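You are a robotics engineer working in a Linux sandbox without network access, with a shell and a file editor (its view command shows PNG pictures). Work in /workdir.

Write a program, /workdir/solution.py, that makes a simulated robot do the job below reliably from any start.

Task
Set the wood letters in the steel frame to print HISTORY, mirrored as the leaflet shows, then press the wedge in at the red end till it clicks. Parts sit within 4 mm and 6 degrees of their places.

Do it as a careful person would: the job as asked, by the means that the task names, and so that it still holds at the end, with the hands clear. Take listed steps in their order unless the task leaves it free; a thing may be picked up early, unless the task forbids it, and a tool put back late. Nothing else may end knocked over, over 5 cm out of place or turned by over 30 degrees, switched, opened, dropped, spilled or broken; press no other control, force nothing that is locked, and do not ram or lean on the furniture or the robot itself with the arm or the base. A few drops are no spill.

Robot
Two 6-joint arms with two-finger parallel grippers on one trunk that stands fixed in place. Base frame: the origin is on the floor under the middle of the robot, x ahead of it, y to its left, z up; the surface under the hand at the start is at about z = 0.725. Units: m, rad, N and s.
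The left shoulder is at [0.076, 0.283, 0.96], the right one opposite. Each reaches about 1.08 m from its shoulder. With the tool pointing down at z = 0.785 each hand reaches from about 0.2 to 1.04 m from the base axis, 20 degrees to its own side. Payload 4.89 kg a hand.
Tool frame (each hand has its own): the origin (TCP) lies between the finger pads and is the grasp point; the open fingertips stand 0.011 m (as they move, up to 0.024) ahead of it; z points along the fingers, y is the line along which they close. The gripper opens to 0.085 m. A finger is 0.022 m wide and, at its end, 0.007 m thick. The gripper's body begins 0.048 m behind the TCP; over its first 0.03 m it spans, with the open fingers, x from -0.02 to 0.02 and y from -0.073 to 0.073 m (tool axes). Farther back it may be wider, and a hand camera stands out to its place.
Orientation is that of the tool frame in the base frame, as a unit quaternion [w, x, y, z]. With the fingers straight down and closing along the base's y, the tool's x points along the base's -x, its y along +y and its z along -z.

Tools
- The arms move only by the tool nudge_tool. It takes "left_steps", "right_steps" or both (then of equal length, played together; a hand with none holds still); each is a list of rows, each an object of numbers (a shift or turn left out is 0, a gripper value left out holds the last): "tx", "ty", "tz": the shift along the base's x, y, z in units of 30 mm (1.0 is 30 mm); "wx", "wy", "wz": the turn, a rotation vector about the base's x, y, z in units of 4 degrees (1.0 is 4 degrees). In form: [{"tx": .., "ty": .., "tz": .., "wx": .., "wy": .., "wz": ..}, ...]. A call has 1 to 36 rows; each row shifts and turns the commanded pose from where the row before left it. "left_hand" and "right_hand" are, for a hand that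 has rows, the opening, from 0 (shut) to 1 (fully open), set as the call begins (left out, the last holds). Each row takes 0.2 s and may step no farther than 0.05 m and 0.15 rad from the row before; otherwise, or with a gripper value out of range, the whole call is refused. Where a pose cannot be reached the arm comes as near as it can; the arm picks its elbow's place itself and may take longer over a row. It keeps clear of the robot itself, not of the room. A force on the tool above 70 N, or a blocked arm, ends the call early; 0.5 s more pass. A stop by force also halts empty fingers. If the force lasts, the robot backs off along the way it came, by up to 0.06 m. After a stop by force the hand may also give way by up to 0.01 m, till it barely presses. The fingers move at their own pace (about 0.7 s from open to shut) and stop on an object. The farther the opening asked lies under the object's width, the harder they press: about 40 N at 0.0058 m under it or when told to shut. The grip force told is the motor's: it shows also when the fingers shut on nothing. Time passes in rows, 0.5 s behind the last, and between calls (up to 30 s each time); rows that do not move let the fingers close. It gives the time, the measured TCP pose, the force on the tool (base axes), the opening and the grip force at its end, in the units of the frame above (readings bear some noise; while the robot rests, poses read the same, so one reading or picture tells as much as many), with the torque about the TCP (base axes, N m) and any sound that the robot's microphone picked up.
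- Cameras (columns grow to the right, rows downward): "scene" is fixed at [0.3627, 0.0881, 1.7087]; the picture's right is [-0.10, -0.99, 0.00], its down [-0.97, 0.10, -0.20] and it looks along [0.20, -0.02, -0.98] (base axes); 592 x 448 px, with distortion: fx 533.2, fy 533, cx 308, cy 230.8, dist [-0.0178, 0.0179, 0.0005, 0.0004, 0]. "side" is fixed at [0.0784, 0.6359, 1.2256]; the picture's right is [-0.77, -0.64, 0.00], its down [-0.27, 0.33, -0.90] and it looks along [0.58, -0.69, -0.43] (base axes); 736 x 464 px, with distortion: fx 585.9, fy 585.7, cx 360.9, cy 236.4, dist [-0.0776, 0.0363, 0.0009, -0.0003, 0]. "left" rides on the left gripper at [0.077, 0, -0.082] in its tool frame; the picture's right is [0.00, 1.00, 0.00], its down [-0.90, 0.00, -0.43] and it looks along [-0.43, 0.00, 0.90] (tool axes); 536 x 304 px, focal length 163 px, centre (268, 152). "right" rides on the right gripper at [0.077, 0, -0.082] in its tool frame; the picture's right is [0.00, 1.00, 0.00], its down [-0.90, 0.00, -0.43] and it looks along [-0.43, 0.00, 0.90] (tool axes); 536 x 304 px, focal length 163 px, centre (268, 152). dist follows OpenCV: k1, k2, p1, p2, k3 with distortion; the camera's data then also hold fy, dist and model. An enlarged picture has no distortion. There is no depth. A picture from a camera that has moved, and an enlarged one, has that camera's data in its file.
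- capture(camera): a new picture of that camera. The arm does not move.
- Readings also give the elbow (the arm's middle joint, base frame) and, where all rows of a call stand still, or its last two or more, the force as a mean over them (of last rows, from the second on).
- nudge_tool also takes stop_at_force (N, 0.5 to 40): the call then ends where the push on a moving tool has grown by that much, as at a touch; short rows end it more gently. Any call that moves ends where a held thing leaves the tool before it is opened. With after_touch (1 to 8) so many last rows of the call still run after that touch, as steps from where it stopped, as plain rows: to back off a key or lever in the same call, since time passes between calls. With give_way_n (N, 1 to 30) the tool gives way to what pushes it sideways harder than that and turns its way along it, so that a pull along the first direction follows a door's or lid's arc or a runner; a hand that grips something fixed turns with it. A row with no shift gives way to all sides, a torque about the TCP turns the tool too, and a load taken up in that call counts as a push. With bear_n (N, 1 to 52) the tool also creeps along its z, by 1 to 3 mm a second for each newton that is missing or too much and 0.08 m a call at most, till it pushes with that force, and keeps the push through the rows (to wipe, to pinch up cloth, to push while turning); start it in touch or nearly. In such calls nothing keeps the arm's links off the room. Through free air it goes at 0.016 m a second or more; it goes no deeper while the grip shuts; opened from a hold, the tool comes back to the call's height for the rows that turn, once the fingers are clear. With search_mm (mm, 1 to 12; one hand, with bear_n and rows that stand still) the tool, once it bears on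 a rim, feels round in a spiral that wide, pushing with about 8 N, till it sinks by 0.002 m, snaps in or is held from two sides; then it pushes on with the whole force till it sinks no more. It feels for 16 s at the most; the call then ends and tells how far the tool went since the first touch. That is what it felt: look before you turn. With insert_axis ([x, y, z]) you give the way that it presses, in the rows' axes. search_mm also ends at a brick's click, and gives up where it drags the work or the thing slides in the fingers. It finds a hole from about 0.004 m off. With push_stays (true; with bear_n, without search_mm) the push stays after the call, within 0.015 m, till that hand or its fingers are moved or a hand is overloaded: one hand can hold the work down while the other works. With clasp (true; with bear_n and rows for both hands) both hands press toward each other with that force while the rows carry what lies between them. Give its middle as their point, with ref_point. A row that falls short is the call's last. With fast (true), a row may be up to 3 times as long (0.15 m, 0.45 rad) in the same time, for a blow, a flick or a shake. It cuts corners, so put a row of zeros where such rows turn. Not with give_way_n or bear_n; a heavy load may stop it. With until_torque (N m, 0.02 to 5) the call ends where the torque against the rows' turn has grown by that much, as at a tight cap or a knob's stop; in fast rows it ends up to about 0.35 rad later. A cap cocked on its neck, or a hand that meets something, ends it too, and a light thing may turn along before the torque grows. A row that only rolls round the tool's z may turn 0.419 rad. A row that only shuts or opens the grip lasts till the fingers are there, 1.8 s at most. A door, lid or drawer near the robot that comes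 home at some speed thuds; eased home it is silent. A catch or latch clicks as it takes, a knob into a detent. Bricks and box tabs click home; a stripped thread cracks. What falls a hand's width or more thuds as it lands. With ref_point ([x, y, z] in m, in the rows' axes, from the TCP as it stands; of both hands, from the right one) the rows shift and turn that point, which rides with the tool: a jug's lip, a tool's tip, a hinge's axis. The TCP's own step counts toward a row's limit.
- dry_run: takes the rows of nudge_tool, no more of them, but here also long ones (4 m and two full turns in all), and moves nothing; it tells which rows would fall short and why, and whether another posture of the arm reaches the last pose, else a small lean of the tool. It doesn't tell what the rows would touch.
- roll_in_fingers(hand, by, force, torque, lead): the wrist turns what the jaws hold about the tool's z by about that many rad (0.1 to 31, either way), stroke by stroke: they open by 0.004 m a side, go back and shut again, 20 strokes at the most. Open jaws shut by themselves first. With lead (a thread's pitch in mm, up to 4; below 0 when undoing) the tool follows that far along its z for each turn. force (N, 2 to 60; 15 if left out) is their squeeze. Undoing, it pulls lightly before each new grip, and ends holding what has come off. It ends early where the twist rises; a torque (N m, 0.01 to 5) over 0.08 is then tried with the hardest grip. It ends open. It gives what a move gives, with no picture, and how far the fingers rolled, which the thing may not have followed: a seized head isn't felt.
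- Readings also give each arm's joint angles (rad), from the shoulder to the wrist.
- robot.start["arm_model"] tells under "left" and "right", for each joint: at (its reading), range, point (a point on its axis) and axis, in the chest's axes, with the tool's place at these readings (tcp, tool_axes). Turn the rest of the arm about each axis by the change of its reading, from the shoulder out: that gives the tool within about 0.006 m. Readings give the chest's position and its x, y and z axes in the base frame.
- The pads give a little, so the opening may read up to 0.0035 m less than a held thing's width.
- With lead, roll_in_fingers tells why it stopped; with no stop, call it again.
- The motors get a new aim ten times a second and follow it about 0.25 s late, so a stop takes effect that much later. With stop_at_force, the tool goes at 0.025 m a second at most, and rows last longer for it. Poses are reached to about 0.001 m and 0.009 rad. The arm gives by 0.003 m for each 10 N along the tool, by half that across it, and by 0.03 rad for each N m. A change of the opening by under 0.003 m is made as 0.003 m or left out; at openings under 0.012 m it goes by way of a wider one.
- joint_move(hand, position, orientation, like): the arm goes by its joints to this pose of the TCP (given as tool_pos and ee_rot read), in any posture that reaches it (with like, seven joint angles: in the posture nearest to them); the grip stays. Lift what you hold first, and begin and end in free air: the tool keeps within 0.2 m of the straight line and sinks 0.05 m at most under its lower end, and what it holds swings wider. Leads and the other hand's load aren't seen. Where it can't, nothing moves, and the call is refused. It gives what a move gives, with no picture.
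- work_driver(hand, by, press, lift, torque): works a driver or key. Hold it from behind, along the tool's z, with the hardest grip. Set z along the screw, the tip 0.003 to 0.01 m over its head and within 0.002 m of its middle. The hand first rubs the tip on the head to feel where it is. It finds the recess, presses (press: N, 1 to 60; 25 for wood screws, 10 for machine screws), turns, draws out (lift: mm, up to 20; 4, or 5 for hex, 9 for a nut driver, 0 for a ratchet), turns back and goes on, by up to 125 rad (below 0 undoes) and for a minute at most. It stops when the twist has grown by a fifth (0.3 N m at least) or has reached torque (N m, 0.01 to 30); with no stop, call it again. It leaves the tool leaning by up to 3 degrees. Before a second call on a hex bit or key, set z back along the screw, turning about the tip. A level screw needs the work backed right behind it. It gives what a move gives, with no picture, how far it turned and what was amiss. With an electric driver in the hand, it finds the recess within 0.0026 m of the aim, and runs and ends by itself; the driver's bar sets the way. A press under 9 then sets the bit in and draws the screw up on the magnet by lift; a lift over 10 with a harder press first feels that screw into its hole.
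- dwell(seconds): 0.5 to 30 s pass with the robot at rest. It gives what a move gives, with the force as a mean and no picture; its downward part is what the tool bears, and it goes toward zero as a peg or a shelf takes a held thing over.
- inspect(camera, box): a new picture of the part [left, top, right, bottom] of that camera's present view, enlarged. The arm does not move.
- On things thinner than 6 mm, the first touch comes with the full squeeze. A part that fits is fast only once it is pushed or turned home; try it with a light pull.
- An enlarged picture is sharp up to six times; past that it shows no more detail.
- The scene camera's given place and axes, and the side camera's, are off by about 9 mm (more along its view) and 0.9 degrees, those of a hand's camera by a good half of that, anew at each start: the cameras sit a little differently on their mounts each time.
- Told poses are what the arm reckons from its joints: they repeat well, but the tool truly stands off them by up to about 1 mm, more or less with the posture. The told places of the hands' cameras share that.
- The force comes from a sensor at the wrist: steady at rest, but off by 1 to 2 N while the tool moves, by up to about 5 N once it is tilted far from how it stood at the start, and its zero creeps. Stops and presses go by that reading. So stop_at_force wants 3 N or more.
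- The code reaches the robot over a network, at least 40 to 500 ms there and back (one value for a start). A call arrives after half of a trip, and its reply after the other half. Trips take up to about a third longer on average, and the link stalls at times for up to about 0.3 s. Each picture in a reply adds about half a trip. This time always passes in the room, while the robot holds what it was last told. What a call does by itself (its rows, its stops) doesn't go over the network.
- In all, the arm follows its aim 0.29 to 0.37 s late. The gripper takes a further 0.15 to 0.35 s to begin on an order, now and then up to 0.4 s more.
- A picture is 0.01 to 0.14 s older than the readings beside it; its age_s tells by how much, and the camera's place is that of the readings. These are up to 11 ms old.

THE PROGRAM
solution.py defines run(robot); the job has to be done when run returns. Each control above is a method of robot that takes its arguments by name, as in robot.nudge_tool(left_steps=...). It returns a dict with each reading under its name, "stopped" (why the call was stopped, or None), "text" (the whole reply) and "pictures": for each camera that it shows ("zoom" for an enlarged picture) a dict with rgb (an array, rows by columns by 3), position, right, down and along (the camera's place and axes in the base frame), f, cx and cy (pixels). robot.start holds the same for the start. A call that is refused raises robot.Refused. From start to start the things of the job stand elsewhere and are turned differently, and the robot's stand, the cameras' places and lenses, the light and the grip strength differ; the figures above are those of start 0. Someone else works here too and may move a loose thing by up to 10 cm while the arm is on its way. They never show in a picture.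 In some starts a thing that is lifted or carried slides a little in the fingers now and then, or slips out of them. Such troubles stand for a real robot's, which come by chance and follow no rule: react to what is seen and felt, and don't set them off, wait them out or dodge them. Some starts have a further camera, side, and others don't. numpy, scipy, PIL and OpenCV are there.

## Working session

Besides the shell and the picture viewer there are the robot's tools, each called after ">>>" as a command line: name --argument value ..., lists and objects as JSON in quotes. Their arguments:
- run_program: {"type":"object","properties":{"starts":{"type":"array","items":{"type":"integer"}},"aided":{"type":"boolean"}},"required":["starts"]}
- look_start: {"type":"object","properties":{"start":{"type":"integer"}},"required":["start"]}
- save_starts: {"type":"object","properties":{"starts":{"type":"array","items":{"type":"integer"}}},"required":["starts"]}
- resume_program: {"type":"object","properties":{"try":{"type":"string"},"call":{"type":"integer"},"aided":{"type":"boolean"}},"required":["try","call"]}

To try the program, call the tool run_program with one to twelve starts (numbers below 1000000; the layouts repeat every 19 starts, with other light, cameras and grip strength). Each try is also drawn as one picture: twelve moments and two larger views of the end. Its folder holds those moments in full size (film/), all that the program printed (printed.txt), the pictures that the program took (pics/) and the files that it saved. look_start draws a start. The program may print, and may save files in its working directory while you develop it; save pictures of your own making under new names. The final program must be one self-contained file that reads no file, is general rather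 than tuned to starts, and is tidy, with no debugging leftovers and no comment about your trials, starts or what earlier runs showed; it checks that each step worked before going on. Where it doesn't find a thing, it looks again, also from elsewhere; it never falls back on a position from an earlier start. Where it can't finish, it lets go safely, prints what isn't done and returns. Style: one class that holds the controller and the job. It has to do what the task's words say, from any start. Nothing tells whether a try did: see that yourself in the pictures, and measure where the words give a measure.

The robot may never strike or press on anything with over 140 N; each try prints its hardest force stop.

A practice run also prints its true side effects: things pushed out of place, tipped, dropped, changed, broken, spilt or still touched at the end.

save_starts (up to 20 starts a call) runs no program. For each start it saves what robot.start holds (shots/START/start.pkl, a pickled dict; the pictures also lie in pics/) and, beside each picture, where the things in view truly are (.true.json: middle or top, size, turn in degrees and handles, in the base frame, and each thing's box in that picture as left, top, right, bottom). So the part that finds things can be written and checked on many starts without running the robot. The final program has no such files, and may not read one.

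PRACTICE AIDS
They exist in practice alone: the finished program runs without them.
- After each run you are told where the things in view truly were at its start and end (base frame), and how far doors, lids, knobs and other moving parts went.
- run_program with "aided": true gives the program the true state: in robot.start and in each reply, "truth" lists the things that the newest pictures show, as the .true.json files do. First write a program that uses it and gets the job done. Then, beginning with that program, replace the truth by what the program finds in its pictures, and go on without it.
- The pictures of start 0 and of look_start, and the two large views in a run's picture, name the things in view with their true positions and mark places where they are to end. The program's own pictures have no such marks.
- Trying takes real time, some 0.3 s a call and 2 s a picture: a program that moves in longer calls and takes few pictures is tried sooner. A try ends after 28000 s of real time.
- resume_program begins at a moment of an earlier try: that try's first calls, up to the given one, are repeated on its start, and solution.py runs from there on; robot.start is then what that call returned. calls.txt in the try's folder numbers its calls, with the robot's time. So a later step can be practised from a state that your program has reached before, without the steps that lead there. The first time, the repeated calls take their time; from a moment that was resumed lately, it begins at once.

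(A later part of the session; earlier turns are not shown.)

```bash
cd /workdir && sed -n 520,1000p solution.py
```

```text
                    weights = weights * np.where(edges.kind == PLAIN_EDGE, 0.4, 1) / (1 + blur / edges.scale) ** 2
                    matrix += rates.T @ (rates * weights[:, None])
                    vector += rates.T @ (gaps * weights)
                step = np.linalg.solve(matrix, vector)
                pose = shifted(pose, step[:3], step[3:])
        support = np.concatenate([self.pull(edges, pose, 0.3 * MM)[1] for edges in found])
        return pose, support.sum() / (len(support) + 10)

    def edge_field(self, view, blur):
        """The strength and doubled direction of a view's edges, smeared over so many pixels."""
        across, down = (cv2.Sobel(view.colour, -1, *order, scale=1 / 8) for order in ((1, 0), (0, 1)))
        xx, xy, yy = (across * across).sum(2), (across * down).sum(2), (down * down).sum(2)
        field = np.dstack([xx - yy, 2 * xy]) / (xx + yy + 0.04 ** 2)[..., None]
        return cv2.GaussianBlur(field, (0, 0), blur)

    def search(self, name, views, guesses, shifts, step, tries=4, wary=False, **options):
        """Tries every guess at every shift against the views' edges, and fits the most promising.

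        A wary search gives no credit to a pose that is not plausible.
        """
        model = self.models[name]
        pick = slice(None, None, len(model.points) // 120 + 1)
        fields = [self.edge_field(view, max(0.5 * step / self.pixel_size(view, guesses[0][:3, 3]), 1))
                  for view in views]
        ranked = []
        for guess in guesses:
            points = carry(guess, model.points[pick])
            votes, count = np.zeros(len(shifts)), 10
            for view, field in zip(views, fields):
                toward = (self.camera(view)[:3, 3] - points) @ guess[:3, :3]
                visible = (model.face[pick] * toward).sum(1) > 0
                visible |= (model.kind[pick] == PLAIN_EDGE) & ((model.other_face[pick] * toward).sum(1) > 0)
                if not visible.any():
                    continue
                ahead = points[visible] + 0.1 * MM * model.along[pick][visible] @ guess[:3, :3].T
                along = self.project(view, ahead) - self.project(view, points[visible])
                doubled = 2 * np.arctan2(along[:, 1], along[:, 0])
                values = self.sample(field, self.project(view, points[visible] + shifts[:, None]))
                votes -= values[..., 0] @ np.cos(doubled) + values[..., 1] @ np.sin(doubled)
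                count += visible.sum()
            ranked.append((votes.max() / count, shifted(guess, shifts[votes.argmax()])))
        ranked.sort(key=lambda entry: -entry[0])
        fits = [self.fit(name, views, pose, reach=max(step, 2 * MM), **options) for _, pose in ranked[:tries]]
        return best_fit((pose, score if not wary or self.plausible(name, views, pose) else 0.0) for pose, score in fits)

    def match_patterns(self, view, image, height, patterns, pixel=1.5 * MM):
        """Where each pattern lies best on a level plane, as (correlation, name, pose)."""
        if not patterns:
            return []
        blur = max(0.4 * pixel / self.pixel_size(view, [*WORK_AREA.mean(0), height]), 0.3)
        image = cv2.GaussianBlur(image, (0, 0), blur)
        matches = []
        for yaw in np.arange(0, np.pi, 7.5 * DEG):
            plan, places, seen = self.plan_view(view, image, height, pixel, yaw)
            plan += np.random.default_rng(0).normal(0, 0.03, plan.shape).astype(np.float32)
            for (name, shape), half_turns in product(patterns.items(), (0, 1)):
                if half_turns and name in REVERSIBLE:
                    continue
                pattern = np.rot90(paint(*shape, pixel), 2 * half_turns).copy()
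                scores = cv2.matchTemplate(plan, pattern, cv2.TM_CCOEFF_NORMED)
                rows, columns = pattern.shape
                scores *= seen[rows // 2:, columns // 2:][:scores.shape[0], :scores.shape[1]]
                for _ in range(3):
                    _, score, _, (column, row) = cv2.minMaxLoc(scores)
                    middle = (places[row, column] + places[row + rows - 1, column + columns - 1]) / 2
                    pose = make_pose((*middle, height), turn((yaw + half_turns * np.pi) * Z))
                    matches.append((score, name, pose @ make_pose((*-np.add(*shape[1:]) / 2, 0))))
                    cv2.circle(scores, (column, row), int(0.025 / pixel), 0, -1)
        return matches

    def solve_mount(self, hand, name, sightings):
        """Finds the camera's true place from (view, fitted pose) pairs of one part; returns the misfit."""
        points = self.models[name].points[::4]
        seen = [self.project(view, carry(pose, points)) for view, pose in sightings]
        first = sightings[0][1]

        def misfit(values):
            self.mount[hand] = make_pose(values[:3], turn(values[3:6]))
            placed = carry(shifted(first, values[6:9], values[9:]), points)
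            errors = [(self.project(view, placed) - pixels).ravel() * self.pixel_size(view, first[:3, 3])
                      for (view, _), pixels in zip(sightings, seen)]
            return np.concatenate([*errors, values[:3] * 0.1, values[3:6] * 0.06]) / MM

        values = least_squares(misfit, np.zeros(12), x_scale=0.01).x
        return shifted(first, values[6:9], values[9:]), np.sqrt(np.mean(misfit(values) ** 2)) * MM

    # ---------------------------------------------------------------- close looks

    def nearer_hand(self, point):
        """The hand to look with: the one that holds something has to stay in use."""
        if self.held:
            return self.held.hand
        return min(SIDE, key=lambda hand: self.stretch(hand, point))

    def look_from(self, hand, point, radius, twist=0.0, tilt=0.0, aside=(0, 0)):
        """Looks at the point from above it, or from as near to that as reach and furniture allow."""
        axes = self.wrist(hand, point, -Z)[0] @ turn(twist * Z) @ turn(tilt * Y)
        above = self.raised(make_pose(point - axes @ (*aside, 0.08), axes))
        homeward = np.array([0.45, 0.2 * SIDE[hand], above[2, 3] + 0.05]) - above[:3, 3]
        for share in np.linspace(0, 1, 21):
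            pose = shifted(above, share * homeward)
            if self.reaches(hand, pose) and self.clearance(pose, FULL_OPENING, []) > AMPLE_ROOM:
                break
        self.travel(hand, pose, opening=None if self.held else FULL_OPENING)
        return self.look(hand, point, radius)

    def search_near(self, name, views, guess, limit=14 * MM):
        """Looks for an upright letter close to the guess, also turned the ways in which it is easily mistaken."""
        mistaken = range(0, 180, 15) if name == "O" else (0, 90) if name in REVERSIBLE else (0, 180)
        yaws = grid(mistaken, (-5, 0, 5)).sum(1) * DEG
        guesses = leaning([guess @ make_pose(axes=turn(yaw * Z)) for yaw in yaws], 14 * DEG)
        shifts = grid(spread(limit, 1.5 * MM), spread(limit, 1.5 * MM), spread(6 * MM, 6 * MM))
        return self.search(name, views, guesses, shifts, 2 * MM, tries=12)

    def search_widely(self, name, views, point):
        """Looks for a part round the point, lying on any of its faces and perhaps propped up on something."""
        shifts = grid(spread(36 * MM, 3 * MM), spread(36 * MM, 3 * MM), np.arange(-5, 27, 6) * MM)
        shifts = shifts[self.vacant(np.array([*point[:2], BOARD + BODY / 2]) + shifts, name)]
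        yaws = np.arange(0, 2 * np.pi, 12 * DEG)
        others = (X, Y, -Z) if name in REVERSIBLE else (X, -X, Y, -Y, -Z)
        groups = [[resting(name, point, up, yaw) for up in ups for yaw in yaws] for ups in ([Z], others)]
        fits = [(None, 0.0)]
        for angle in (0, 18 * DEG, 36 * DEG):
            pose, score = best_fit(fits)
            if len(shifts) and not borne_out(name, pose, score - 0.08):
                fits += [self.search(name, views, leaning(group, angle), shifts, 3 * MM, tries=20, wary=True)
                         for group in groups]
        return best_fit(fits)

    def vacant(self, points, name):
        """Which points could be the middle of this part, given everything else."""
        gaps = [box_distance(points, solid) for solid in self.solids((name,)) + self.furniture]
        return np.min([np.ones(len(points)), *gaps], axis=0) > 5 * MM

    def upper_side(self, name, view, pose):
        """The colours that a view shows on the upper side of a part."""
        up = axis_up(pose)
        points = carry(pose, (grid(*[spread(0.35, 0.07)] * 3) * (1 - np.abs(up)) + up / 2) * size_of(name))
        return self.sample(view.colour, self.project(view, points[None]))[0]

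    def stripe_seen(self, view, frame):
        """For each visible place across the frame's stripe, whether it is redder there than on the rail beside it."""
        points = carry(frame, grid((-118 * MM, -113 * MM, -105 * MM), np.array([-31, -27, 27, 31]) * MM, [RIM]))
        pixels = self.project(view, points)
        visible = np.all((pixels > 0) & (pixels < view.size - 1), 1)
        visible &= ~hidden(points, self.camera(view)[:3, 3], view.fingers + self.solids((FRAME,)))
        *stripe, rail = (self.sample(view.colour, pixels[None])[0] @ REDNESS).reshape(3, -1)
        return (np.min(stripe, 0) - rail > 0.15)[visible.reshape(3, -1).all(0)].tolist()

    def plausible(self, name, views, pose):
        """Whether a thing can lie there, and its upper side has the colour and the markings that it should."""
        if name == FRAME:
            return mostly([red for view in views for red in self.stripe_seen(view, pose)])
        colours = np.array([self.upper_side(name, view, pose) for view in views])
        red = np.median(colours @ REDNESS) > 0.35
        blank = np.ptp(np.percentile(colours @ OFF_INK, (10, 90), axis=1), axis=0).min() < 0.35
        lowest = carry(pose, box_points(self.models[name].solids))[:, 2].min()
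        return (red == (name == WEDGE) and (red or blank or axis_up(pose)[2] > 0) and lowest > DESK - 7 * MM
                and self.vacant(pose[None, :3, 3], name)[0])

    def accept(self, name, views, pose, score):
        """Takes a fit for the place of a loose part if the pictures bear it out."""
        if not borne_out(name, pose, score) or not self.plausible(name, views, pose):
            return False
        self.poses[name], self.sightings[name] = pose, views
        return True

    def study(self, name, guess, thorough=True):
        """Measures a part that may lie about there; tells whether it was found."""
        self.poses.pop(name, None)
        point = guess[:3, 3]
        if name != WEDGE and axis_up(guess)[2] > 0:
            views = [self.look_from(self.nearer_hand(point), point, 36 * MM)]
            if self.accept(name, views, *self.search_near(name, views, guess)) or not thorough:
                return name in self.poses
        return self.identify([name], point)

    def identify(self, names, point):
        """Looks at a place from three sides; tells whether one of these parts lies there, any way up."""
        views = [self.look_from(self.nearer_hand(point), point, 50 * MM, twist * DEG) for twist in (-120, 0, 120)]
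        fits = {name: self.search_widely(name, views, point) for name in names}
        name = max(fits, key=lambda name: fits[name][1])
        return self.accept(name, views, *fits[name])

    def study_frame(self, guess):
        """Measures the frame from two sides; tells whether it was found."""
        self.poses.pop(FRAME, None)
        point = guess[:3, 3]
        hand = self.nearer_hand(point)
        across = wrap(2 * self.twist(hand, make_pose(point, guess[:3, :3] @ pointing_down(90 * DEG)))) / 2
        views = [self.look_from(hand, point, 0.1, across - np.copysign(twist, across)) for twist in (0, 150 * DEG)]
        red_end = make_pose((PATCH[0, 0], 0, 0))
        swung = [guess @ red_end @ make_pose(axes=turn(yaw * Z)) @ np.linalg.inv(red_end)
                 for yaw in spread(9 * DEG, 1.5 * DEG)]
        guesses = [pose @ make_pose(axes=turn(dip * Y)) for pose in swung for dip in spread(2.5 * DEG, 2.5 * DEG)]
        shifts = grid(spread(16 * MM, 2 * MM), spread(16 * MM, 2 * MM), (-3 * MM, 0))
        pose, score = self.search(FRAME, views, guesses, shifts, 2.5 * MM, tries=8, wary=True)
        if borne_out(FRAME, pose, score):
            self.poses[FRAME] = pose
        return FRAME in self.poses

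    def calibrate(self, hand, name, guess, tolerance):
        """Finds how the camera truly sits on the hand, from views all round one letter."""
        sightings, pose = [], guess
        for twist, tilt, *aside in ((0, 0, 0, 0), (0, 22, 0, 55), (0, 0, 60, 0), (-85, 0, 0, 0),
                                    (0, -18, 0, -55), (85, 0, 30, 0), (0, 0, 0, 0)):
            view = self.look_from(hand, pose[:3, 3], 40 * MM, twist * DEG, tilt * DEG, np.array(aside) * MM)
            pose, score = self.search_near(name, [view], pose, 24 * MM)
            if not borne_out(name, pose, score):
                return
            sightings.append((view, pose))
        views = [view for view, _ in sightings]
        pose, misfit = self.solve_mount(hand, name, sightings)
        if misfit < tolerance and self.accept(name, views[-2:], *self.fit(name, views, pose)):
            colours = self.upper_side(name, views[0], pose)
            self.wood_hue[hand] = colours[colours[:, 0] >= np.percentile(colours[:, 0], 90), 1:].mean(0)
            self.calibrated.add(hand)
        else:
            self.mount[hand] = np.eye(4)

    # ---------------------------------------------------------------- searching the desk

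    def look_ahead(self):
        """Takes two pictures of the back of the desk, side by side."""
        for y in (0.10, 0.0):
            self.travel("left", make_pose((0.61, y, 0.98), pointing_down(0, -20 * DEG)))
            self.views_ahead.append(self.snap("left", (0.5, 0.4), 0.4))

    def find_leaflet(self):
        """Puts boxes round the leaflet and round whatever stands farther back on the desk."""
        up_slope, middle, whole = np.arange(0.01, 0.2, 3 * MM), spread(0.24, 3 * MM), spread(0.42, 3 * MM)

        def plane(foot, yaw):
            return make_pose((foot, 0, DESK), turn(yaw * Z) @ turn(-LEAFLET_SLOPE * Y))

        def pictures(stand, up, across):
            sheet = carry(plane(*stand), grid(up, across, [0]).reshape(len(up), -1, 3))
            return np.array([self.sample(view.colour, self.project(view, sheet)) for view in self.views_ahead])

        def likeness(stand):
            first, second = (np.tanh(np.diff(cv2.GaussianBlur(picture, (0, 0), 1), axis=1) / 0.04)
                             for picture in pictures(stand, up_slope, middle))
            return np.mean(first * second) - 0.25 * np.mean((first - second) ** 2)

        def contrast_at_foot(stand):
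            return np.tanh(np.diff(whiteness(pictures(stand, (-4 * MM, 4 * MM), middle)), axis=1) / 0.5).mean()

        # The two pictures look alike on the leaflet's plane, which meets the desk where the white begins.
        stand = max(grid(np.arange(0.62, 0.9, 3 * MM), spread(14 * DEG, 2 * DEG)), key=likeness)
        stand = max(stand + grid(spread(20 * MM, MM), spread(5 * DEG, 0.5 * DEG)), key=contrast_at_foot)
        white = np.percentile(whiteness(pictures(stand, up_slope, whole)), 60, axis=(0, 1))
        left_end = max(whole[whole > 0], key=lambda y: white[(whole <= y) & (whole > y - LEAFLET_WIDTH)].mean())
        self.furniture[:2] = [box((-0.2, -0.6, -0.4), (0.32, left_end + 15 * MM, 0), plane(*stand)),
                              box((-0.2, -0.6, -0.4), (0.32, 0.7, 0), plane(stand[0] + 0.1, 0))]

    def find_tray(self, view):
        """Puts boxes round the blue tray and the paper racks behind it."""
        plan, places, seen = self.plan_view(view, view.colour, DESK, 2 * MM)
        blue = cv2.morphologyEx(np.uint8(seen & (plan[..., 2] - plan[..., 1] > 0.7)), cv2.MORPH_OPEN, np.ones((7, 7)))
        if blue.sum() > 2000:
            labels = cv2.connectedComponents(blue)[1]
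            low, high = np.percentile(places[labels == np.bincount(labels[labels > 0]).argmax()], (0.2, 99.8), axis=0)
            self.furniture[2:] = [box((*low, DESK), (*high, DESK + TRAY_HEIGHT)),
                                  box((high[0], low[1], DESK), (high[0] + 0.3, high[1] + 0.02, DESK + 0.3))]

    def overlook(self, hand, x, y, tilt):
        """A picture of much of the desk, from high above it."""
        self.travel(hand, make_pose((x, y * SIDE[hand], 1.01), pointing_down(0, tilt)),
                    opening=None if self.held else FULL_OPENING)
        return self.snap(hand, (0.5, 0.35), 0.35)

    def take_overviews(self, x, y, tilt):
        hands = [self.held.hand] if self.held else sorted(SIDE, key=self.parked)
        self.overviews = {hand: self.overlook(hand, x, 0 if self.held else y, tilt) for hand in hands}

    def candidates(self, names):
        """Places in the overviews that look like these things from above, as (name, pose), best first."""
        letters = {name: (glyph_outlines(name), -size_of(name)[:2] / 2, size_of(name)[:2] / 2)
                   for name in names if name in WORD}
        half = size_of(WEDGE)[:2] / 2
        reds = {WEDGE: ([rectangle(-half, half)], -half - 9 * MM, half + 9 * MM),
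                FRAME: ([rectangle(*STRIPE), rectangle(*PATCH)], (-0.131, -0.04), (-0.065, 0.04))}
        reds = {name: shape for name, shape in reds.items() if name in names}
        matches = []
        for view in self.overviews.values():
            matches += self.match_patterns(view, view.colour @ -OFF_INK, BOARD + BODY + RELIEF, letters)
            matches += self.match_patterns(view, view.colour @ REDNESS, BOARD + RIM, reds)
        matches.sort(key=lambda match: -match[0])
        return [(name, shifted(pose, (BOARD + (name != FRAME) * BODY / 2 - pose[2, 3]) * Z))
                for score, name, pose in matches if score > 0.6]

    def bare_blocks(self):
        """Places in the overviews that look like a letter that does not show its face, best first."""
        half, matches = np.array([12, 19]) * MM, []
        shape = {"block": ([rectangle(-half, half)], -half - 9 * MM, half + 9 * MM)}
        middle = grid(spread(6 * MM, 2 * MM), spread(8 * MM, 2 * MM), [0])[None]
        for view in self.overviews.values():
            for score, _, pose in self.match_patterns(view, view.colour @ GREEN, BOARD + BODY, shape):
                hue = np.median(self.sample(view.colour, self.project(view, carry(pose, middle)))[0], axis=0)[1:]
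                matches.append((score - np.linalg.norm(hue - self.wood_hue[view.hand]), pose[:3, 3] - BODY / 2 * Z))
        return [point for score, point in sorted(matches, key=lambda match: -match[0]) if score > 0.35]

    def try_bare_blocks(self):
        """Looks closely at the likeliest of those places as long as a letter is missing."""
        tried = []
        for point in self.bare_blocks():
            if (self.missing(WORD) and len(tried) <= len(self.missing(WORD)) and self.vacant(point[None], None)[0]
                    and all(np.linalg.norm(point - other) > 0.025 for other in tried)
                    and not self.identify(self.missing(WORD), point)):
                tried.append(point)

    def try_candidates(self, names, thorough):
        """Looks closely at the likeliest places of each of these things until it is found."""
        tried = {name: [] for name in names}
        for name, pose in self.candidates(names):
            point = carry(pose, PATCH[0, 0] * X + RIM * Z) if name == FRAME else pose[:3, 3]
            if (name not in self.poses and self.vacant(point[None], name)[0] and len(tried[name]) < 2
                    and all(np.linalg.norm(point - other) > 0.02 for other in tried[name])):
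                tried[name].append(point)
                if name == FRAME:
                    self.study_frame(pose)
                else:
                    self.study(name, pose, thorough)

    def calibrate_hands(self):
        """Calibrates each hand's camera on a wide letter that it reaches with ease; on others if need be."""
        letters = {}
        for name, pose in self.candidates([name for name in WORD if WIDTH[name] > 20 * MM]):
            if self.vacant(pose[None, :3, 3], name)[0]:
                letters.setdefault(name, pose)
        for hand in sorted(SIDE, key=self.parked):
            stretch = {name: self.stretch(hand, pose[:3, 3]) for name, pose in letters.items()}
            within_reach = [name for name in sorted(letters, key=stretch.get) if stretch[name] < ARM_STRETCH - 0.15]
            for name, tolerance in zip(within_reach * 2, (0.28 * MM, 0.36 * MM, 0.45 * MM)):
                if hand not in self.calibrated:
                    self.calibrate(hand, name, letters[name], tolerance)

    def missing(self, names=(FRAME, *PARTS)):
        return [name for name in names if name not in self.poses and name not in self.seated
                and not (self.held and self.held.name == name)]

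    def search_desk(self):
        """Finds whatever has no known place, looking from other places as long as something is left."""
        for attempt, station in enumerate(OVERVIEWS):
            if not self.missing():
                return
            if attempt > 1 and not self.held:
                self.poses = {}
            self.take_overviews(*station)
            if len(self.calibrated) < len(SIDE):
                self.find_tray(self.overviews["right"])
                self.calibrate_hands()
                if len(self.calibrated) < len(SIDE):
                    continue
                self.find_leaflet()
                self.find_tray(self.overviews["right"])
            for names in ((FRAME,), WORD, (WEDGE,)):
                self.try_candidates(self.missing(names), thorough=attempt > 0)
            if self.missing(WORD):
                self.try_bare_blocks()
        if self.missing():
            raise Unfinished(f"could not find: {', '.join(self.missing())}")

    def free_spots(self, name):
        """Looks for bare places with room round them that both hands reach; the nearest to the part come first."""
        start = self.pose_of(name)[:3, 3]
        view = self.overlook(self.nearer_hand(start), *NEAR_OVERVIEW)
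        spots = grid(np.arange(0.36, 0.66, 0.02), spread(0.24, 0.03), [BOARD])
        patches = spots[:, None] + grid(spread(36 * MM, 2 * MM), spread(36 * MM, 2 * MM), [0])
        bareness = self.sample(1 - np.linalg.norm(self.edge_field(view, 1), axis=2), self.project(view, patches)).min(1)
        room = np.min([box_distance(spots, solid) for solid in self.solids() + self.furniture], axis=0)
        spots = [spot for spot in spots[(bareness > 0.65) & (room > 0.055)]
                 if all(self.reaches(hand, make_pose(spot + 0.03 * Z, pointing_down(0))) for hand in SIDE)]
        return sorted(spots, key=lambda spot: np.linalg.norm(spot - start))

    # ---------------------------------------------------------------- moving the arms

    def tool(self, hand):
        w, x, y, z = self.reading[f"{hand}_ee_rot"]
        return make_pose(self.reading[f"{hand}_tool_pos"], Rotation.from_quat([x, y, z, w]).as_matrix())

    def opening(self, hand):
        return self.reading[f"{hand}_width"]

    def wrist(self, hand, position, ahead):
        """The tool's axes with the last joint at zero, and the first wrist joint's place from the shoulder."""
        pivot, offset = self.shoulder[hand]
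        centre = position - WRIST_TO_TCP * ahead - pivot
        bearing = np.arctan2(centre[1], centre[0]) - np.arcsin(np.clip(offset / np.hypot(*centre[:2]), -1, 1))
        across = turn(bearing * Z) @ Y
        back = np.cross(across, ahead) / np.linalg.norm(np.cross(across, ahead))
        return np.column_stack([back, np.cross(ahead, back), ahead]), centre + WRIST_LINK * back - offset * across

    def stretch(self, hand, position, ahead=-Z):
        return np.linalg.norm(self.wrist(hand, position, ahead)[1])

    def twist(self, hand, pose):
        """The last joint's angle at this pose of the tool."""
        x, y, _ = pose[:3, 0] @ self.wrist(hand, pose[:3, 3], pose[:3, 2])[0]
        return np.arctan2(y, x)

    def reaches(self, hand, pose):
        """Whether the arm gets to the pose and lifts from it, with its wrist well above the desk."""
        joint = self.wrist(hand, pose[:3, 3], pose[:3, 2])[1]
        lift = max(TRAVEL_HEIGHT - pose[2, 3], 0) * Z
        return (0.25 < np.linalg.norm(joint) and np.linalg.norm(joint + lift) < ARM_STRETCH
                and abs(self.twist(hand, pose)) < TWIST_LIMIT and joint[2] + self.shoulder[hand][0][2] > DESK + 0.11)

    def way(self, hand, start, goal, step):
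        """Poses along the straight line, with the wrist turning the way round that its range allows."""
        lean, twists = swing(start[:3, 2], goal[:3, 2]), (self.twist(hand, start), self.twist(hand, goal))
        count = int(np.linalg.norm(goal[:3, 3] - start[:3, 3]) / step) + 1
        while True:
            poses = [start]
            for share in np.arange(1, count + 1) / count:
                position = start[:3, 3] + share * (goal[:3, 3] - start[:3, 3])
                axes = self.wrist(hand, position, turn(share * lean) @ start[:3, 2])[0]
                poses.append(make_pose(position, axes @ turn(np.interp(share, (0, 1), twists) * Z)))
            widest = max(np.linalg.norm(turn_between(*pair)) for pair in zip(poses, poses[1:]))
            if widest < 0.145:
                return poses[1:]
            count = int(count * min(widest / 0.145, 2)) + 1

    def move(self, hand, *goals, opening=None, step=0.04, **options):
        """Takes the tool through the goals; tells whether it got there without being stopped."""
        poses = [self.aim[hand]]
        for goal in goals:
            poses += self.way(hand, poses[-1], goal, step)
        steps = [np.r_[(end[:3, 3] - start[:3, 3]) / ROW_SHIFT, turn_between(start, end) / ROW_TURN]
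                 for start, end in zip(poses, poses[1:])]
        rows = [dict(zip(("tx", "ty", "tz", "wx", "wy", "wz"), values)) for values in np.round(steps, 5).tolist()]
        if opening is not None:
            options[f"{hand}_hand"] = float(np.clip(opening / FULL_OPENING, 0, 1))
        for first in range(0, len(rows), ROWS_PER_CALL):
            self.reading = self.robot.nudge_tool(**{f"{hand}_steps": rows[first:first + ROWS_PER_CALL]}, **options)
            if all(name in self.seated for name in WORD) and re.search(r"heard:.*(snap|click)", self.reading["text"]):
                self.clicked = True
            if self.reading["stopped"]:
                break

        # The commanded pose is not told: it is reckoned from the rows and drawn toward the measured one.
        tool, stop = self.tool(hand), self.reading["stopped"] or ""
        miss = tool[:3, 3] - poses[-1][:3, 3]
        arrived = not stop and np.linalg.norm(miss) < 4 * MM
        self.moves_reckoned[hand] = min(self.moves_reckoned[hand] + 1, 4) if arrived else 0
        share = 1 / max(self.moves_reckoned[hand], 1)
        self.aim[hand] = shifted(poses[-1], share * miss, share * turn_between(poses[-1], tool))

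        held = self.held
        if held and held.hand == hand and (self.opening(hand) < held.width - 6 * MM or "left the tool" in stop):
            self.unchecked, self.held = (held.name, resting(held.name, tool[:3, 3], Z, heading(tool @ held.grip))), None
            raise Setback(f"{held.name} slipped out of the fingers")
        return arrived

    def set_fingers(self, hand, opening):
        self.move(hand, self.aim[hand], opening=opening)

    def raised(self, pose):
        return shifted(pose, max(TRAVEL_HEIGHT - pose[2, 3], 0) * Z)

    def travel(self, hand, goal, opening=None):
        """Goes over everything on the desk to a pose in free air, after sending the other hand aside."""
        if goal[1, 3] * SIDE[hand] < PARKING[1]:
            self.park(*(other for other in SIDE if other != hand))
        for _ in range(2):
            stations = [self.aim[hand], self.raised(self.aim[hand]), self.raised(goal)]
            stations = [pose for before, pose in zip(stations, stations[1:])
                        if not np.allclose(pose, before, atol=2 * MM) and not np.allclose(pose, goal, atol=2 * MM)]
            if self.move(hand, *stations, goal, opening=opening):
                return
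            if self.reading["stopped"]:
                break
        raise Setback(f"the {hand} arm did not get where it had to go")

    def parked(self, hand):
        return np.linalg.norm(self.aim[hand][:3, 3] - PARKING * (1, SIDE[hand], 1)) < 0.01

    def park(self, hand):
        if not self.parked(hand):
            self.travel(hand, make_pose(PARKING * (1, SIDE[hand], 1), pointing_down(0)))
```

```bash
cd /workdir && sed -n 1000,1422p solution.py
```

```text
    def clearance(self, pose, opening, obstacles, floor=BOARD - 2 * MM):
        """The least gap between the hand at this pose and the obstacles, the furniture or the floor."""
        points = carry(pose, hand_points(round(opening, 3)))
        return min([points[:, 2].min() - floor] + [box_distance(points, solid).min() for solid in obstacles]
                   + [box_distance(points, solid).min() - 5 * MM for solid in self.furniture])

    # ---------------------------------------------------------------- choosing grasps

    def effort(self, hand, tool):
        return self.stretch(hand, tool[:3, 3], tool[:3, 2]) + 0.03 * abs(self.twist(hand, tool))

    def rank(self, name, options, needed):
        """Plans for the (hand, grasp) pairs that reach the part and leave the fingers room, best first."""
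        obstacles, plans = self.solids((name,)) + self.bumps, []
        for hand, grasp in options:
            tool = self.poses[name] @ grasp.tool
            if not self.reaches(hand, tool):
                continue
            shut = self.clearance(tool, grasp.width, obstacles)
            room, margin = max((min(self.clearance(tool, grasp.width + 2 * margin, obstacles), shut, margin), margin)
                               for margin in (7 * MM, 5 * MM, 3 * MM))
            if room >= needed:
                merit = min(room, AMPLE_ROOM) - 2 * MM * self.effort(hand, tool) - grasp.drawback
                plans.append(SimpleNamespace(**vars(grasp), hand=hand, opening=grasp.width + 2 * margin, merit=merit))
        return sorted(plans, key=lambda plan: -plan.merit)

    def seat(self, name, gap=0.0):
        """Where the part belongs, in the frame's axes, with a gap left to what it is set against.

        A letter is set against the one before it. The wedge locks only against the wall at the red end.
        """
        start = min([SLOT[0]] + [self.seated[other][0, 3] - WIDTH[other] / 2
                                 for other in PARTS[:PARTS.index(name)] if other in self.seated])
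        offset = min(gap, (start + SLOT[0] - WIDTH[name]) / 2) + WIDTH[name] / 2
        return make_pose((offset - SLOT[0] if name == WEDGE else start - offset, 0, FLOOR + BODY / 2))

    def plan_setting(self, name, needed):
        """The best way to take an upright part by its ends and bring it to its seat."""
        if axis_up(self.poses[name])[2] < 1:
            return None
        # The pads keep toward the red end, so that they do not rub on the neighbour.
        aside = min((WIDTH[name] - PAD_WIDTH) / 2 - 2 * MM, 0)
        options = []
        for hand, closing, yaw, higher in product(SIDE, (Y, -Y), ways_round(name), (0, 2 * MM)):
            tip = np.array([aside, 0, TIP_OVER_FOOT + higher - BODY / 2])
            grasp = make_grasp(name, Z, closing, tip, drawback=higher)
            tool = self.poses[FRAME] @ self.seat(name) @ grasp.tool
            if (all(self.reaches(hand, shifted(tool, side * tool[:3, 0], side * 3 * Z)) for side in (-0.05, 0.05))
                    and abs(self.twist(hand, tool)) < TWIST_LIMIT - 0.15
                    and self.clearance(tool, LENGTH + 7 * MM, []) > AMPLE_ROOM):
                grasp.tool = make_pose(axes=turn(yaw * Z)) @ grasp.tool
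                options.append((hand, grasp))
        return next(iter(self.rank(name, options, needed)), None)

    def choose_resting(self, name, hand, grip, width, up, spots):
        """A pose on a free spot, with this axis up, in which the hand can leave the part."""
        obstacles, inverse_grip = self.solids((name,)), np.linalg.inv(grip)
        poses = [resting(name, spot, up, yaw) for spot in spots[:16] for yaw in np.arange(12) * 30 * DEG]
        for pose in sorted(poses, key=lambda pose: abs(self.twist(hand, pose @ inverse_grip))
                           + 5 * np.linalg.norm(pose[:3, 3] - spots[0])):
            tool = pose @ inverse_grip
            if (self.reaches(hand, tool) and self.clearance(tool, width, [], BOARD) > 1.5 * MM
                    and self.clearance(tool, width + 12 * MM, obstacles, 0) > 16 * MM):
                return pose
        return None

    def plan_laying(self, name, grasps, new_up, needed, spots):
        """The best way to take a part by one of the grasps and lay it on one of the spots with this axis up."""
        for plan in self.rank(name, product(SIDE, grasps), needed):
            plan.goal = self.choose_resting(name, plan.hand, plan.grip, plan.width, new_up, spots)
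            if plan.goal is not None:
                return plan
        return None

    def plan_turning(self, name, needed, spots):
        """A quarter turn that brings the part's face up, or nearer to that."""
        up = axis_up(self.poses[name])
        if up[2] > 0:
            return None
        new_up = X if up[2] else Z
        axis, half = np.cross(new_up, up), size_of(name) / 2
        grasps = [make_grasp(name, up, sign * axis, up * (np.abs(up) @ half - depth)
                             + new_up * (np.abs(new_up) @ half - new_depth), -sign * lean * DEG,
                             drawback=0.4 * (20 * MM - depth - new_depth))
                  for sign in (1, -1) for lean in (22, 30)
                  for depth in (9 * MM, 7 * MM, 5 * MM) for new_depth in (7 * MM, 5 * MM)]
        return self.plan_laying(name, grasps, new_up, needed, spots)

    def plan_shifting(self, name, needed, spots):
        """A move to a free spot, with the part the same way up."""
        up, half = axis_up(self.poses[name]), size_of(name) / 2
        grasps = [make_grasp(name, up, closing, up * (np.abs(up) @ half - depth) + np.cross(up, closing) * aside, lean,
                             drawback=0.1 * abs(aside) + 2 * MM * abs(lean) + 8 * MM - depth + abs(closing[2]) * MM)
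                  for closing in (X, -X, Y, -Y, Z, -Z) if not closing @ up for depth in (8 * MM, 6 * MM, 4 * MM)
                  for aside, lean in ((0, 0), (8 * MM, 0), (-8 * MM, 0), (0, 20 * DEG), (0, -20 * DEG))]
        return self.plan_laying(name, grasps, up, needed, spots)

    # ---------------------------------------------------------------- handling the parts

    def hovering(self, tool):
        """The pose from which the tool comes straight in along its fingers."""
        return shifted(tool, -tool[:3, 2] * np.clip((TRAVEL_HEIGHT - tool[2, 3]) / -tool[2, 2], 0.03, 0.07))

    def pick(self, name, plan):
        hand, known = plan.hand, self.poses[name]
        self.travel(hand, self.hovering(known @ plan.tool), opening=plan.opening)
        view = self.look(hand, known[:3, 3], 32 * MM)
        pose, score = self.fit(name, [view], known)
        if not borne_out(name, pose, score, expected=True) or np.linalg.norm(pose[:2, 3] - known[:2, 3]) > 3.5 * MM:
            self.study(name, known, thorough=False)
            raise Setback(f"{name} is no longer where it was seen")
        self.poses[name] = self.fit(name, [*self.sightings[name], view], known)[0]

        tool = self.poses[name] @ plan.tool
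        arrived = self.move(hand, self.hovering(tool), tool, step=5 * MM, stop_at_force=8)
        fingertips = [(self.tool(hand) @ pose, half) for pose, half in hand_solids(plan.opening)[:2]]
        if arrived:
            self.set_fingers(hand, 0)
            if abs(self.opening(hand) - plan.width + 1.5 * MM) < 4 * MM:
                self.held = SimpleNamespace(name=name, hand=hand, width=plan.width, grip=plan.grip)
                self.bumps = []
                del self.poses[name]
                self.move(hand, self.raised(tool), step=15 * MM)
                return
            self.set_fingers(hand, plan.opening)
        self.move(hand, self.hovering(tool), step=15 * MM)
        if self.study(name, known) and np.linalg.norm(self.poses[name][:3, 3] - known[:3, 3]) < 3 * MM:
            self.bumps += fingertips
        raise Setback(f"the fingers did not get hold of {name}")

    def measure_grip(self, view):
        """Finds how the part lies between the pads; tells whether it was seen there."""
        held, tool = self.held, self.tool(self.held.hand)
        if held.name in WORD:
            # The ink's ends merge with the dark pads, so edges next to the pads are left out.
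            view = copy(view)
            view.fingers = [(pose, half + 3 * MM * Y) for pose, half in view.fingers]
        guesses = [shifted(tool @ held.grip, rotation=angle * tool[:3, 1]) for angle in spread(30 * DEG, 6 * DEG)]
        shifts = grid(spread(9 * MM, 1.5 * MM), [0], spread(9 * MM, 1.5 * MM)) @ tool[:3, :3].T
        pose, score = self.search(held.name, [view], guesses, shifts, 2 * MM, tries=8,
                                  freedom=BETWEEN_PADS, axes=tool[:3, :3])
        if seen := borne_out(held.name, pose, score, expected=True):
            held.grip = np.linalg.inv(tool) @ pose
        return seen

    def release(self, extra):
        """Opens the fingers a little and lifts them off; returns the pose in which the part was left."""
        held, pose = self.held, self.pose_of(self.held.name)
        self.held = None
        self.set_fingers(held.hand, held.width + extra)
        self.move(held.hand, self.raised(self.aim[held.hand]), step=15 * MM)
        return pose

    def lay_down(self, goal=None):
        """Sets the held part down by feel, at the goal or else on any free spot; returns where it was left."""
        held = self.held
        if goal is None:
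            last, up = self.aim[held.hand], axis_up(self.pose_of(held.name))
            goal = self.choose_resting(held.name, held.hand, held.grip, held.width, up, self.free_spots(held.name))
        tool = last if goal is None else goal @ np.linalg.inv(held.grip)
        self.travel(held.hand, shifted(tool, 20 * MM * Z))
        drop = (tool @ held.grip)[2, 3] - DESK
        self.move(held.hand, shifted(tool, -drop * Z), step=2.5 * MM, stop_at_force=4)
        return self.release(12 * MM)

    def sink(self, hand, entry):
        """Lowers the tool to this pose in the slot, by feel if the part meets the rim."""
        across, normal = self.poses[FRAME][:3, 1:3].T

        # A push bends the arm outward, which jams a part on the far rail but helps it off the near one.
        outward = (entry[:3, 3] - self.shoulder[hand][0]) * (1, 1, 0)
        start = shifted(entry, 32 * MM * normal - 0.6 * MM * across * (across @ outward) / np.linalg.norm(outward))
        self.move(hand, start, step=20 * MM)
        for step in (4 * MM, 2 * MM):
            height = (start[:3, 3] - entry[:3, 3]) @ normal
            self.move(hand, shifted(start, (1.2 * MM - height) * normal), step=step, stop_at_force=12)
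            start = self.tool(hand)
            if not 4 * MM < (start[:3, 3] - entry[:3, 3]) @ normal < RIM:
                return
        self.move(hand, *[self.aim[hand]] * 4, bear_n=8, search_mm=3)

    def insert(self):
        """Lowers the held part into the slot and slides it up to its neighbour."""
        name, hand = self.held.name, self.held.hand
        before = PARTS[max(PARTS.index(name) - 1, 0)]
        for gap in (2 * MM, 3 * MM, 4 * MM):
            # The camera has to see the held part, the rails and the neighbour all at once.
            frame, seat = self.poses[FRAME], self.seat(name)
            tool = self.raised(frame @ seat @ np.linalg.inv(self.held.grip))
            neighbour = carry(frame, seat[:3, 3] + (WIDTH[name] / 2 + 12 * MM) * X)
            sideways = tool[:3, 0] * (1, 1, 0)
            tool = shifted(tool, sideways * ((neighbour - tool[:3, 3]) @ sideways - 30 * MM))
            if not self.reaches(hand, tool):
                break
            self.travel(hand, tool)
            view = self.look(hand, carry(tool, np.array([0.015, 0, 0.025])), 54 * MM)
            if not self.measure_grip(view):
                break
            in_place = self.follow_frame(view)
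            if not (self.check_seat(before, view) if before in self.seated else in_place):
                self.doubt_frame = True
                raise Setback("the frame or the letters in it are not where they were")

            frame, inverse_grip = self.poses[FRAME], np.linalg.inv(self.held.grip)
            entry, home = (frame @ self.seat(name, clear) @ inverse_grip for clear in (gap, -MM))
            if entry[:3, 2] @ -frame[:3, 2] < np.cos(20 * DEG):
                break
            self.sink(hand, entry)
            _, across, height = (self.tool(hand)[:3, 3] - entry[:3, 3]) @ frame[:3, :3]
            if height < 4 * MM:
                self.move(hand, shifted(home, frame[:3, :3] @ (0, across, max(height, MM))), step=MM, stop_at_force=8)
                return self.release(7 * MM)
        return None

    def follow_frame(self, view):
        """Corrects the frame's place from a view; tells whether it is still about where it was."""
        frame = self.poses[FRAME]
        shows_end = not self.seated or self.stripe_seen(view, frame)
        pose, score = self.fit(FRAME, [view], frame, freedom=SAME_LEVEL if shows_end else SIDEWAYS_ONLY,
                               axes=frame[:3, :3])
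        stripe = self.stripe_seen(view, pose)
        if seen := borne_out(FRAME, pose, score, expected=True) and (len(stripe) < 3 or mostly(stripe)):
            self.poses[FRAME] = pose
        return seen

    def note_if_seated(self, name, pose):
        """Counts a part as set if it stands in the slot, the right way round and up to its neighbour."""
        seat, found = self.seat(name), np.linalg.inv(self.poses[FRAME]) @ pose
        angle = min(np.linalg.norm(turn_between(shifted(seat, rotation=yaw * Z), found)) for yaw in ways_round(name))
        along, across, height = found[:3, 3] - seat[:3, 3]
        slack, play = ((6, 4, 8), 10) if name == WEDGE else ((3.5, 2.5, 3), 8)
        if np.any(np.array([abs(along), abs(across), height]) > np.array(slack) * MM) or angle > play * DEG:
            return False
        self.poses.pop(name, None)
        self.seated[name] = seat if name == WEDGE else make_pose((found[0, 3], *seat[1:3, 3]))
        return True

    def unseat(self, name):
        """Counts a set part as loose again; it will be looked for where it was."""
        self.unchecked = (name, self.pose_of(name))
        del self.seated[name]

    def check_seat(self, name, view):
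        """Tells whether the view shows the part in its seat, and notes it as set if so."""
        seat = self.poses[FRAME] @ self.seat(name)
        shifts = grid(spread(6 * MM, 1.5 * MM), [0], np.arange(-1.5, 4, 1.5) * MM) @ seat[:3, :3].T
        # Too little shows of the wedge, or of a letter behind the held part, to tell its tilt.
        freedom = SAME_TILT if name == WEDGE or self.held else ANY_WAY
        pose, score = best_fit([self.fit(name, [view], seat, 2 * MM, freedom),
                                self.search(name, [view], [seat], shifts, 2 * MM, freedom=freedom)])

        # One view tells the distance only roughly, so the seat's height helps out.
        sight = pose[:3, 3] - self.camera(view)[:3, 3]
        pose = shifted(pose, sight / sight[2] * np.clip(seat[2, 3] - pose[2, 3], -2 * MM, 4 * MM))
        return borne_out(name, pose, score, expected=True) and self.note_if_seated(name, pose)

    def set_part(self, name, plan):
        self.pick(name, plan)
        left_at = self.insert()
        if left_at is None:
            self.study(name, self.lay_down())
            self.doubt_frame = True
            raise Setback(f"{name} did not go into the slot")
        view = self.look(plan.hand, left_at[:3, 3], 55 * MM)
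        if not self.check_seat(name, view):
            self.unchecked, self.doubt_frame = (name, left_at), True
            raise Setback(f"{name} is not seen in its place")

    def check_line(self, frame_is_sure=False):
        """Looks over the set parts; those that are not in their places count as loose again."""
        names = [name for name in PARTS if name in self.seated]
        for group in (names[first:first + 3] for first in range(0, len(names), 3)):
            middle = np.mean([self.pose_of(name)[:3, 3] for name in group], axis=0)
            hand = self.nearer_hand(self.poses[FRAME][:3, 3])
            twist = self.twist(hand, make_pose(middle, self.poses[FRAME][:3, :3] @ pointing_down(90 * DEG)))
            view = self.look_from(hand, middle, 45 * MM, wrap(2 * twist) / 2)
            in_place = self.follow_frame(view) or frame_is_sure
            stray = next((name for name in group if not self.check_seat(name, view)), None)
            if stray and in_place:
                self.unseat(stray)
                raise Setback(f"{stray} is not seen in its place")
            if stray:
                self.doubt_frame = True
                raise Setback("the frame is not where it was")

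    def bear_down(self, hand):
        """Presses harder and harder till the wedge clicks; failing that, drags it to the red end and tries again."""
        redward = -self.poses[FRAME][:3, 0]
        for drag in (0.5 * MM, 5 * MM):
            self.move(hand, *[self.aim[hand]] * 8, bear_n=5)
            self.move(hand, shifted(self.aim[hand], drag * redward), step=0.4 * MM, bear_n=5)
            for force in (12, 20, 28, 36, 44, 52):
                if self.clicked or self.reading["stopped"]:
                    return
                # The arm bends under the push, which would shove the wedge sideways.
                side_load = np.array(self.reading[f"{hand}_ft_force"]) * (1, 1, 0)
                goal = shifted(self.aim[hand], SIDE_GIVE * (side_load + 0.12 * force * redward))
                self.move(hand, *[goal] * 8, bear_n=force)

    def press_wedge(self):
        """Sets the shut fingers on the wedge and presses it in."""
        pushes = [make_grasp(WEDGE, Z, closing, BODY / 2 * Z).tool for closing in (X, -X)]
        options = [(hand, push) for hand, push in product(SIDE, pushes)
                   if self.reaches(hand, self.pose_of(WEDGE) @ push)
                   and self.clearance(self.pose_of(WEDGE) @ push, 0, []) > AMPLE_ROOM]
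        if not options:
            raise Unfinished("neither hand gets at the wedge")
        hand, push = min(options, key=lambda option: self.effort(option[0], self.pose_of(WEDGE) @ option[1]))
        self.travel(hand, self.raised(self.pose_of(WEDGE) @ push), opening=0)
        if not self.follow_frame(self.look(hand, self.pose_of(WEDGE)[:3, 3], 50 * MM)):
            self.doubt_frame = True
            raise Setback("the frame is not where it was")

        tool = self.pose_of(WEDGE) @ push
        self.move(hand, shifted(tool, 15 * MM * Z), shifted(tool, -5 * MM * Z), step=3 * MM, stop_at_force=4)
        if -4 * MM < self.tool(hand)[2, 3] - tool[2, 3] < 9 * MM:
            self.bear_down(hand)
            self.move(hand, *[self.aim[hand]] * 8, bear_n=3)    # eases the push off
        self.move(hand, shifted(self.aim[hand], 30 * MM * Z), step=2.5 * MM)
        self.travel(hand, self.raised(tool))
        if not self.clicked:
            self.unseat(WEDGE)
            raise Setback("the wedge did not click")

    # ---------------------------------------------------------------- the job

    def catch_up(self):
        """Finds again whatever a setback has left in doubt."""
        if self.doubt_frame:
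            if FRAME not in self.poses or not self.study_frame(self.poses[FRAME]):
                self.search_desk()
            self.doubt_frame = False
            self.check_line(frame_is_sure=True)
        if self.unchecked:
            name, pose = self.unchecked
            if self.held:
                self.study(self.held.name, self.lay_down())
            self.unchecked = None
            self.study(name, pose)
        self.search_desk()
        if self.held:
            self.study(self.held.name, self.lay_down())
            self.search_desk()

    def in_the_way(self, name):
        """Of the later parts that lie in the slot already, the one nearest to the red end."""
        inverse = np.linalg.inv(self.poses[FRAME])
        places = {other: (inverse @ self.pose_of(other))[:2, 3] for other in PARTS[PARTS.index(name) + 1:]}
        return min((other for other, place in places.items() if np.all(np.abs(place) < SLOT)),
                   key=lambda other: places[other][0], default=None)

    def advance(self, name):
        """Takes a loose part one step toward its place: into the slot, face up, or out of a tight spot."""
        if self.note_if_seated(name, self.poses[name]):
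            return
        if self.clicked:
            raise Unfinished(f"the line is locked, but {name} is not seen in its place")
        blocker = self.in_the_way(name)
        if blocker in self.seated:
            return self.unseat(blocker)
        crowd = [other for other in PARTS if other != name and other in self.poses
                 and np.linalg.norm(self.poses[other][:3, 3] - self.poses[name][:3, 3]) < 0.08]
        moves = [(blocker, self.plan_shifting)] if blocker else [
            (name, self.plan_turning), *product([name, *crowd], [self.plan_shifting])]
        for needed in (ENOUGH_ROOM, 0.5 * MM):
            if not blocker and (plan := self.plan_setting(name, needed)):
                return self.set_part(name, plan)
            spots = self.free_spots(blocker or name)
            for part, make_plan in moves:
                if plan := make_plan(part, needed, spots):
                    self.pick(part, plan)
                    self.study(part, self.lay_down(plan.goal))
                    return
        if not self.bumps:
            raise Unfinished(f"there is no way to take hold of {blocker or name}")
        self.bumps = []

    def work(self):
        self.look_ahead()
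        self.find_leaflet()
        for _ in range(MOST_STEPS):
            try:
                self.catch_up()
                loose = [name for name in PARTS if name not in self.seated]
                if loose == [WEDGE]:
                    self.check_line()
                if loose:
                    self.advance(loose[0])
                elif not self.clicked:
                    self.press_wedge()
                else:
                    return self.check_line()
            except Setback as setback:
                print(f"Trying again: {setback}.")
        raise Unfinished("too many attempts have failed")

    def withdraw(self):
        """Sets down what is held and takes both hands away."""
        for _ in range(3):
            try:
                if self.held:
                    self.lay_down()
                for hand in SIDE:
                    self.park(hand)
                return
            except (Setback, self.robot.Refused) as trouble:
                print(f"Trying again: {trouble}.")

    def run(self):
        try:
            self.work()
            print(f"{WORD} is set and the wedge has clicked home.")
        except Exception as trouble:    # whatever it is, the hands still have to let go safely
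            undone = [f"{name} is not set" for name in PARTS if name not in self.seated]
            if not self.clicked:
                undone.append("the wedge is not locked")
            print(f"Stopped: {trouble}. Not done: {', '.join(undone) or 'the last look at the line'}.")
        self.withdraw()


def run(robot):
    Typesetter(robot).run()
```

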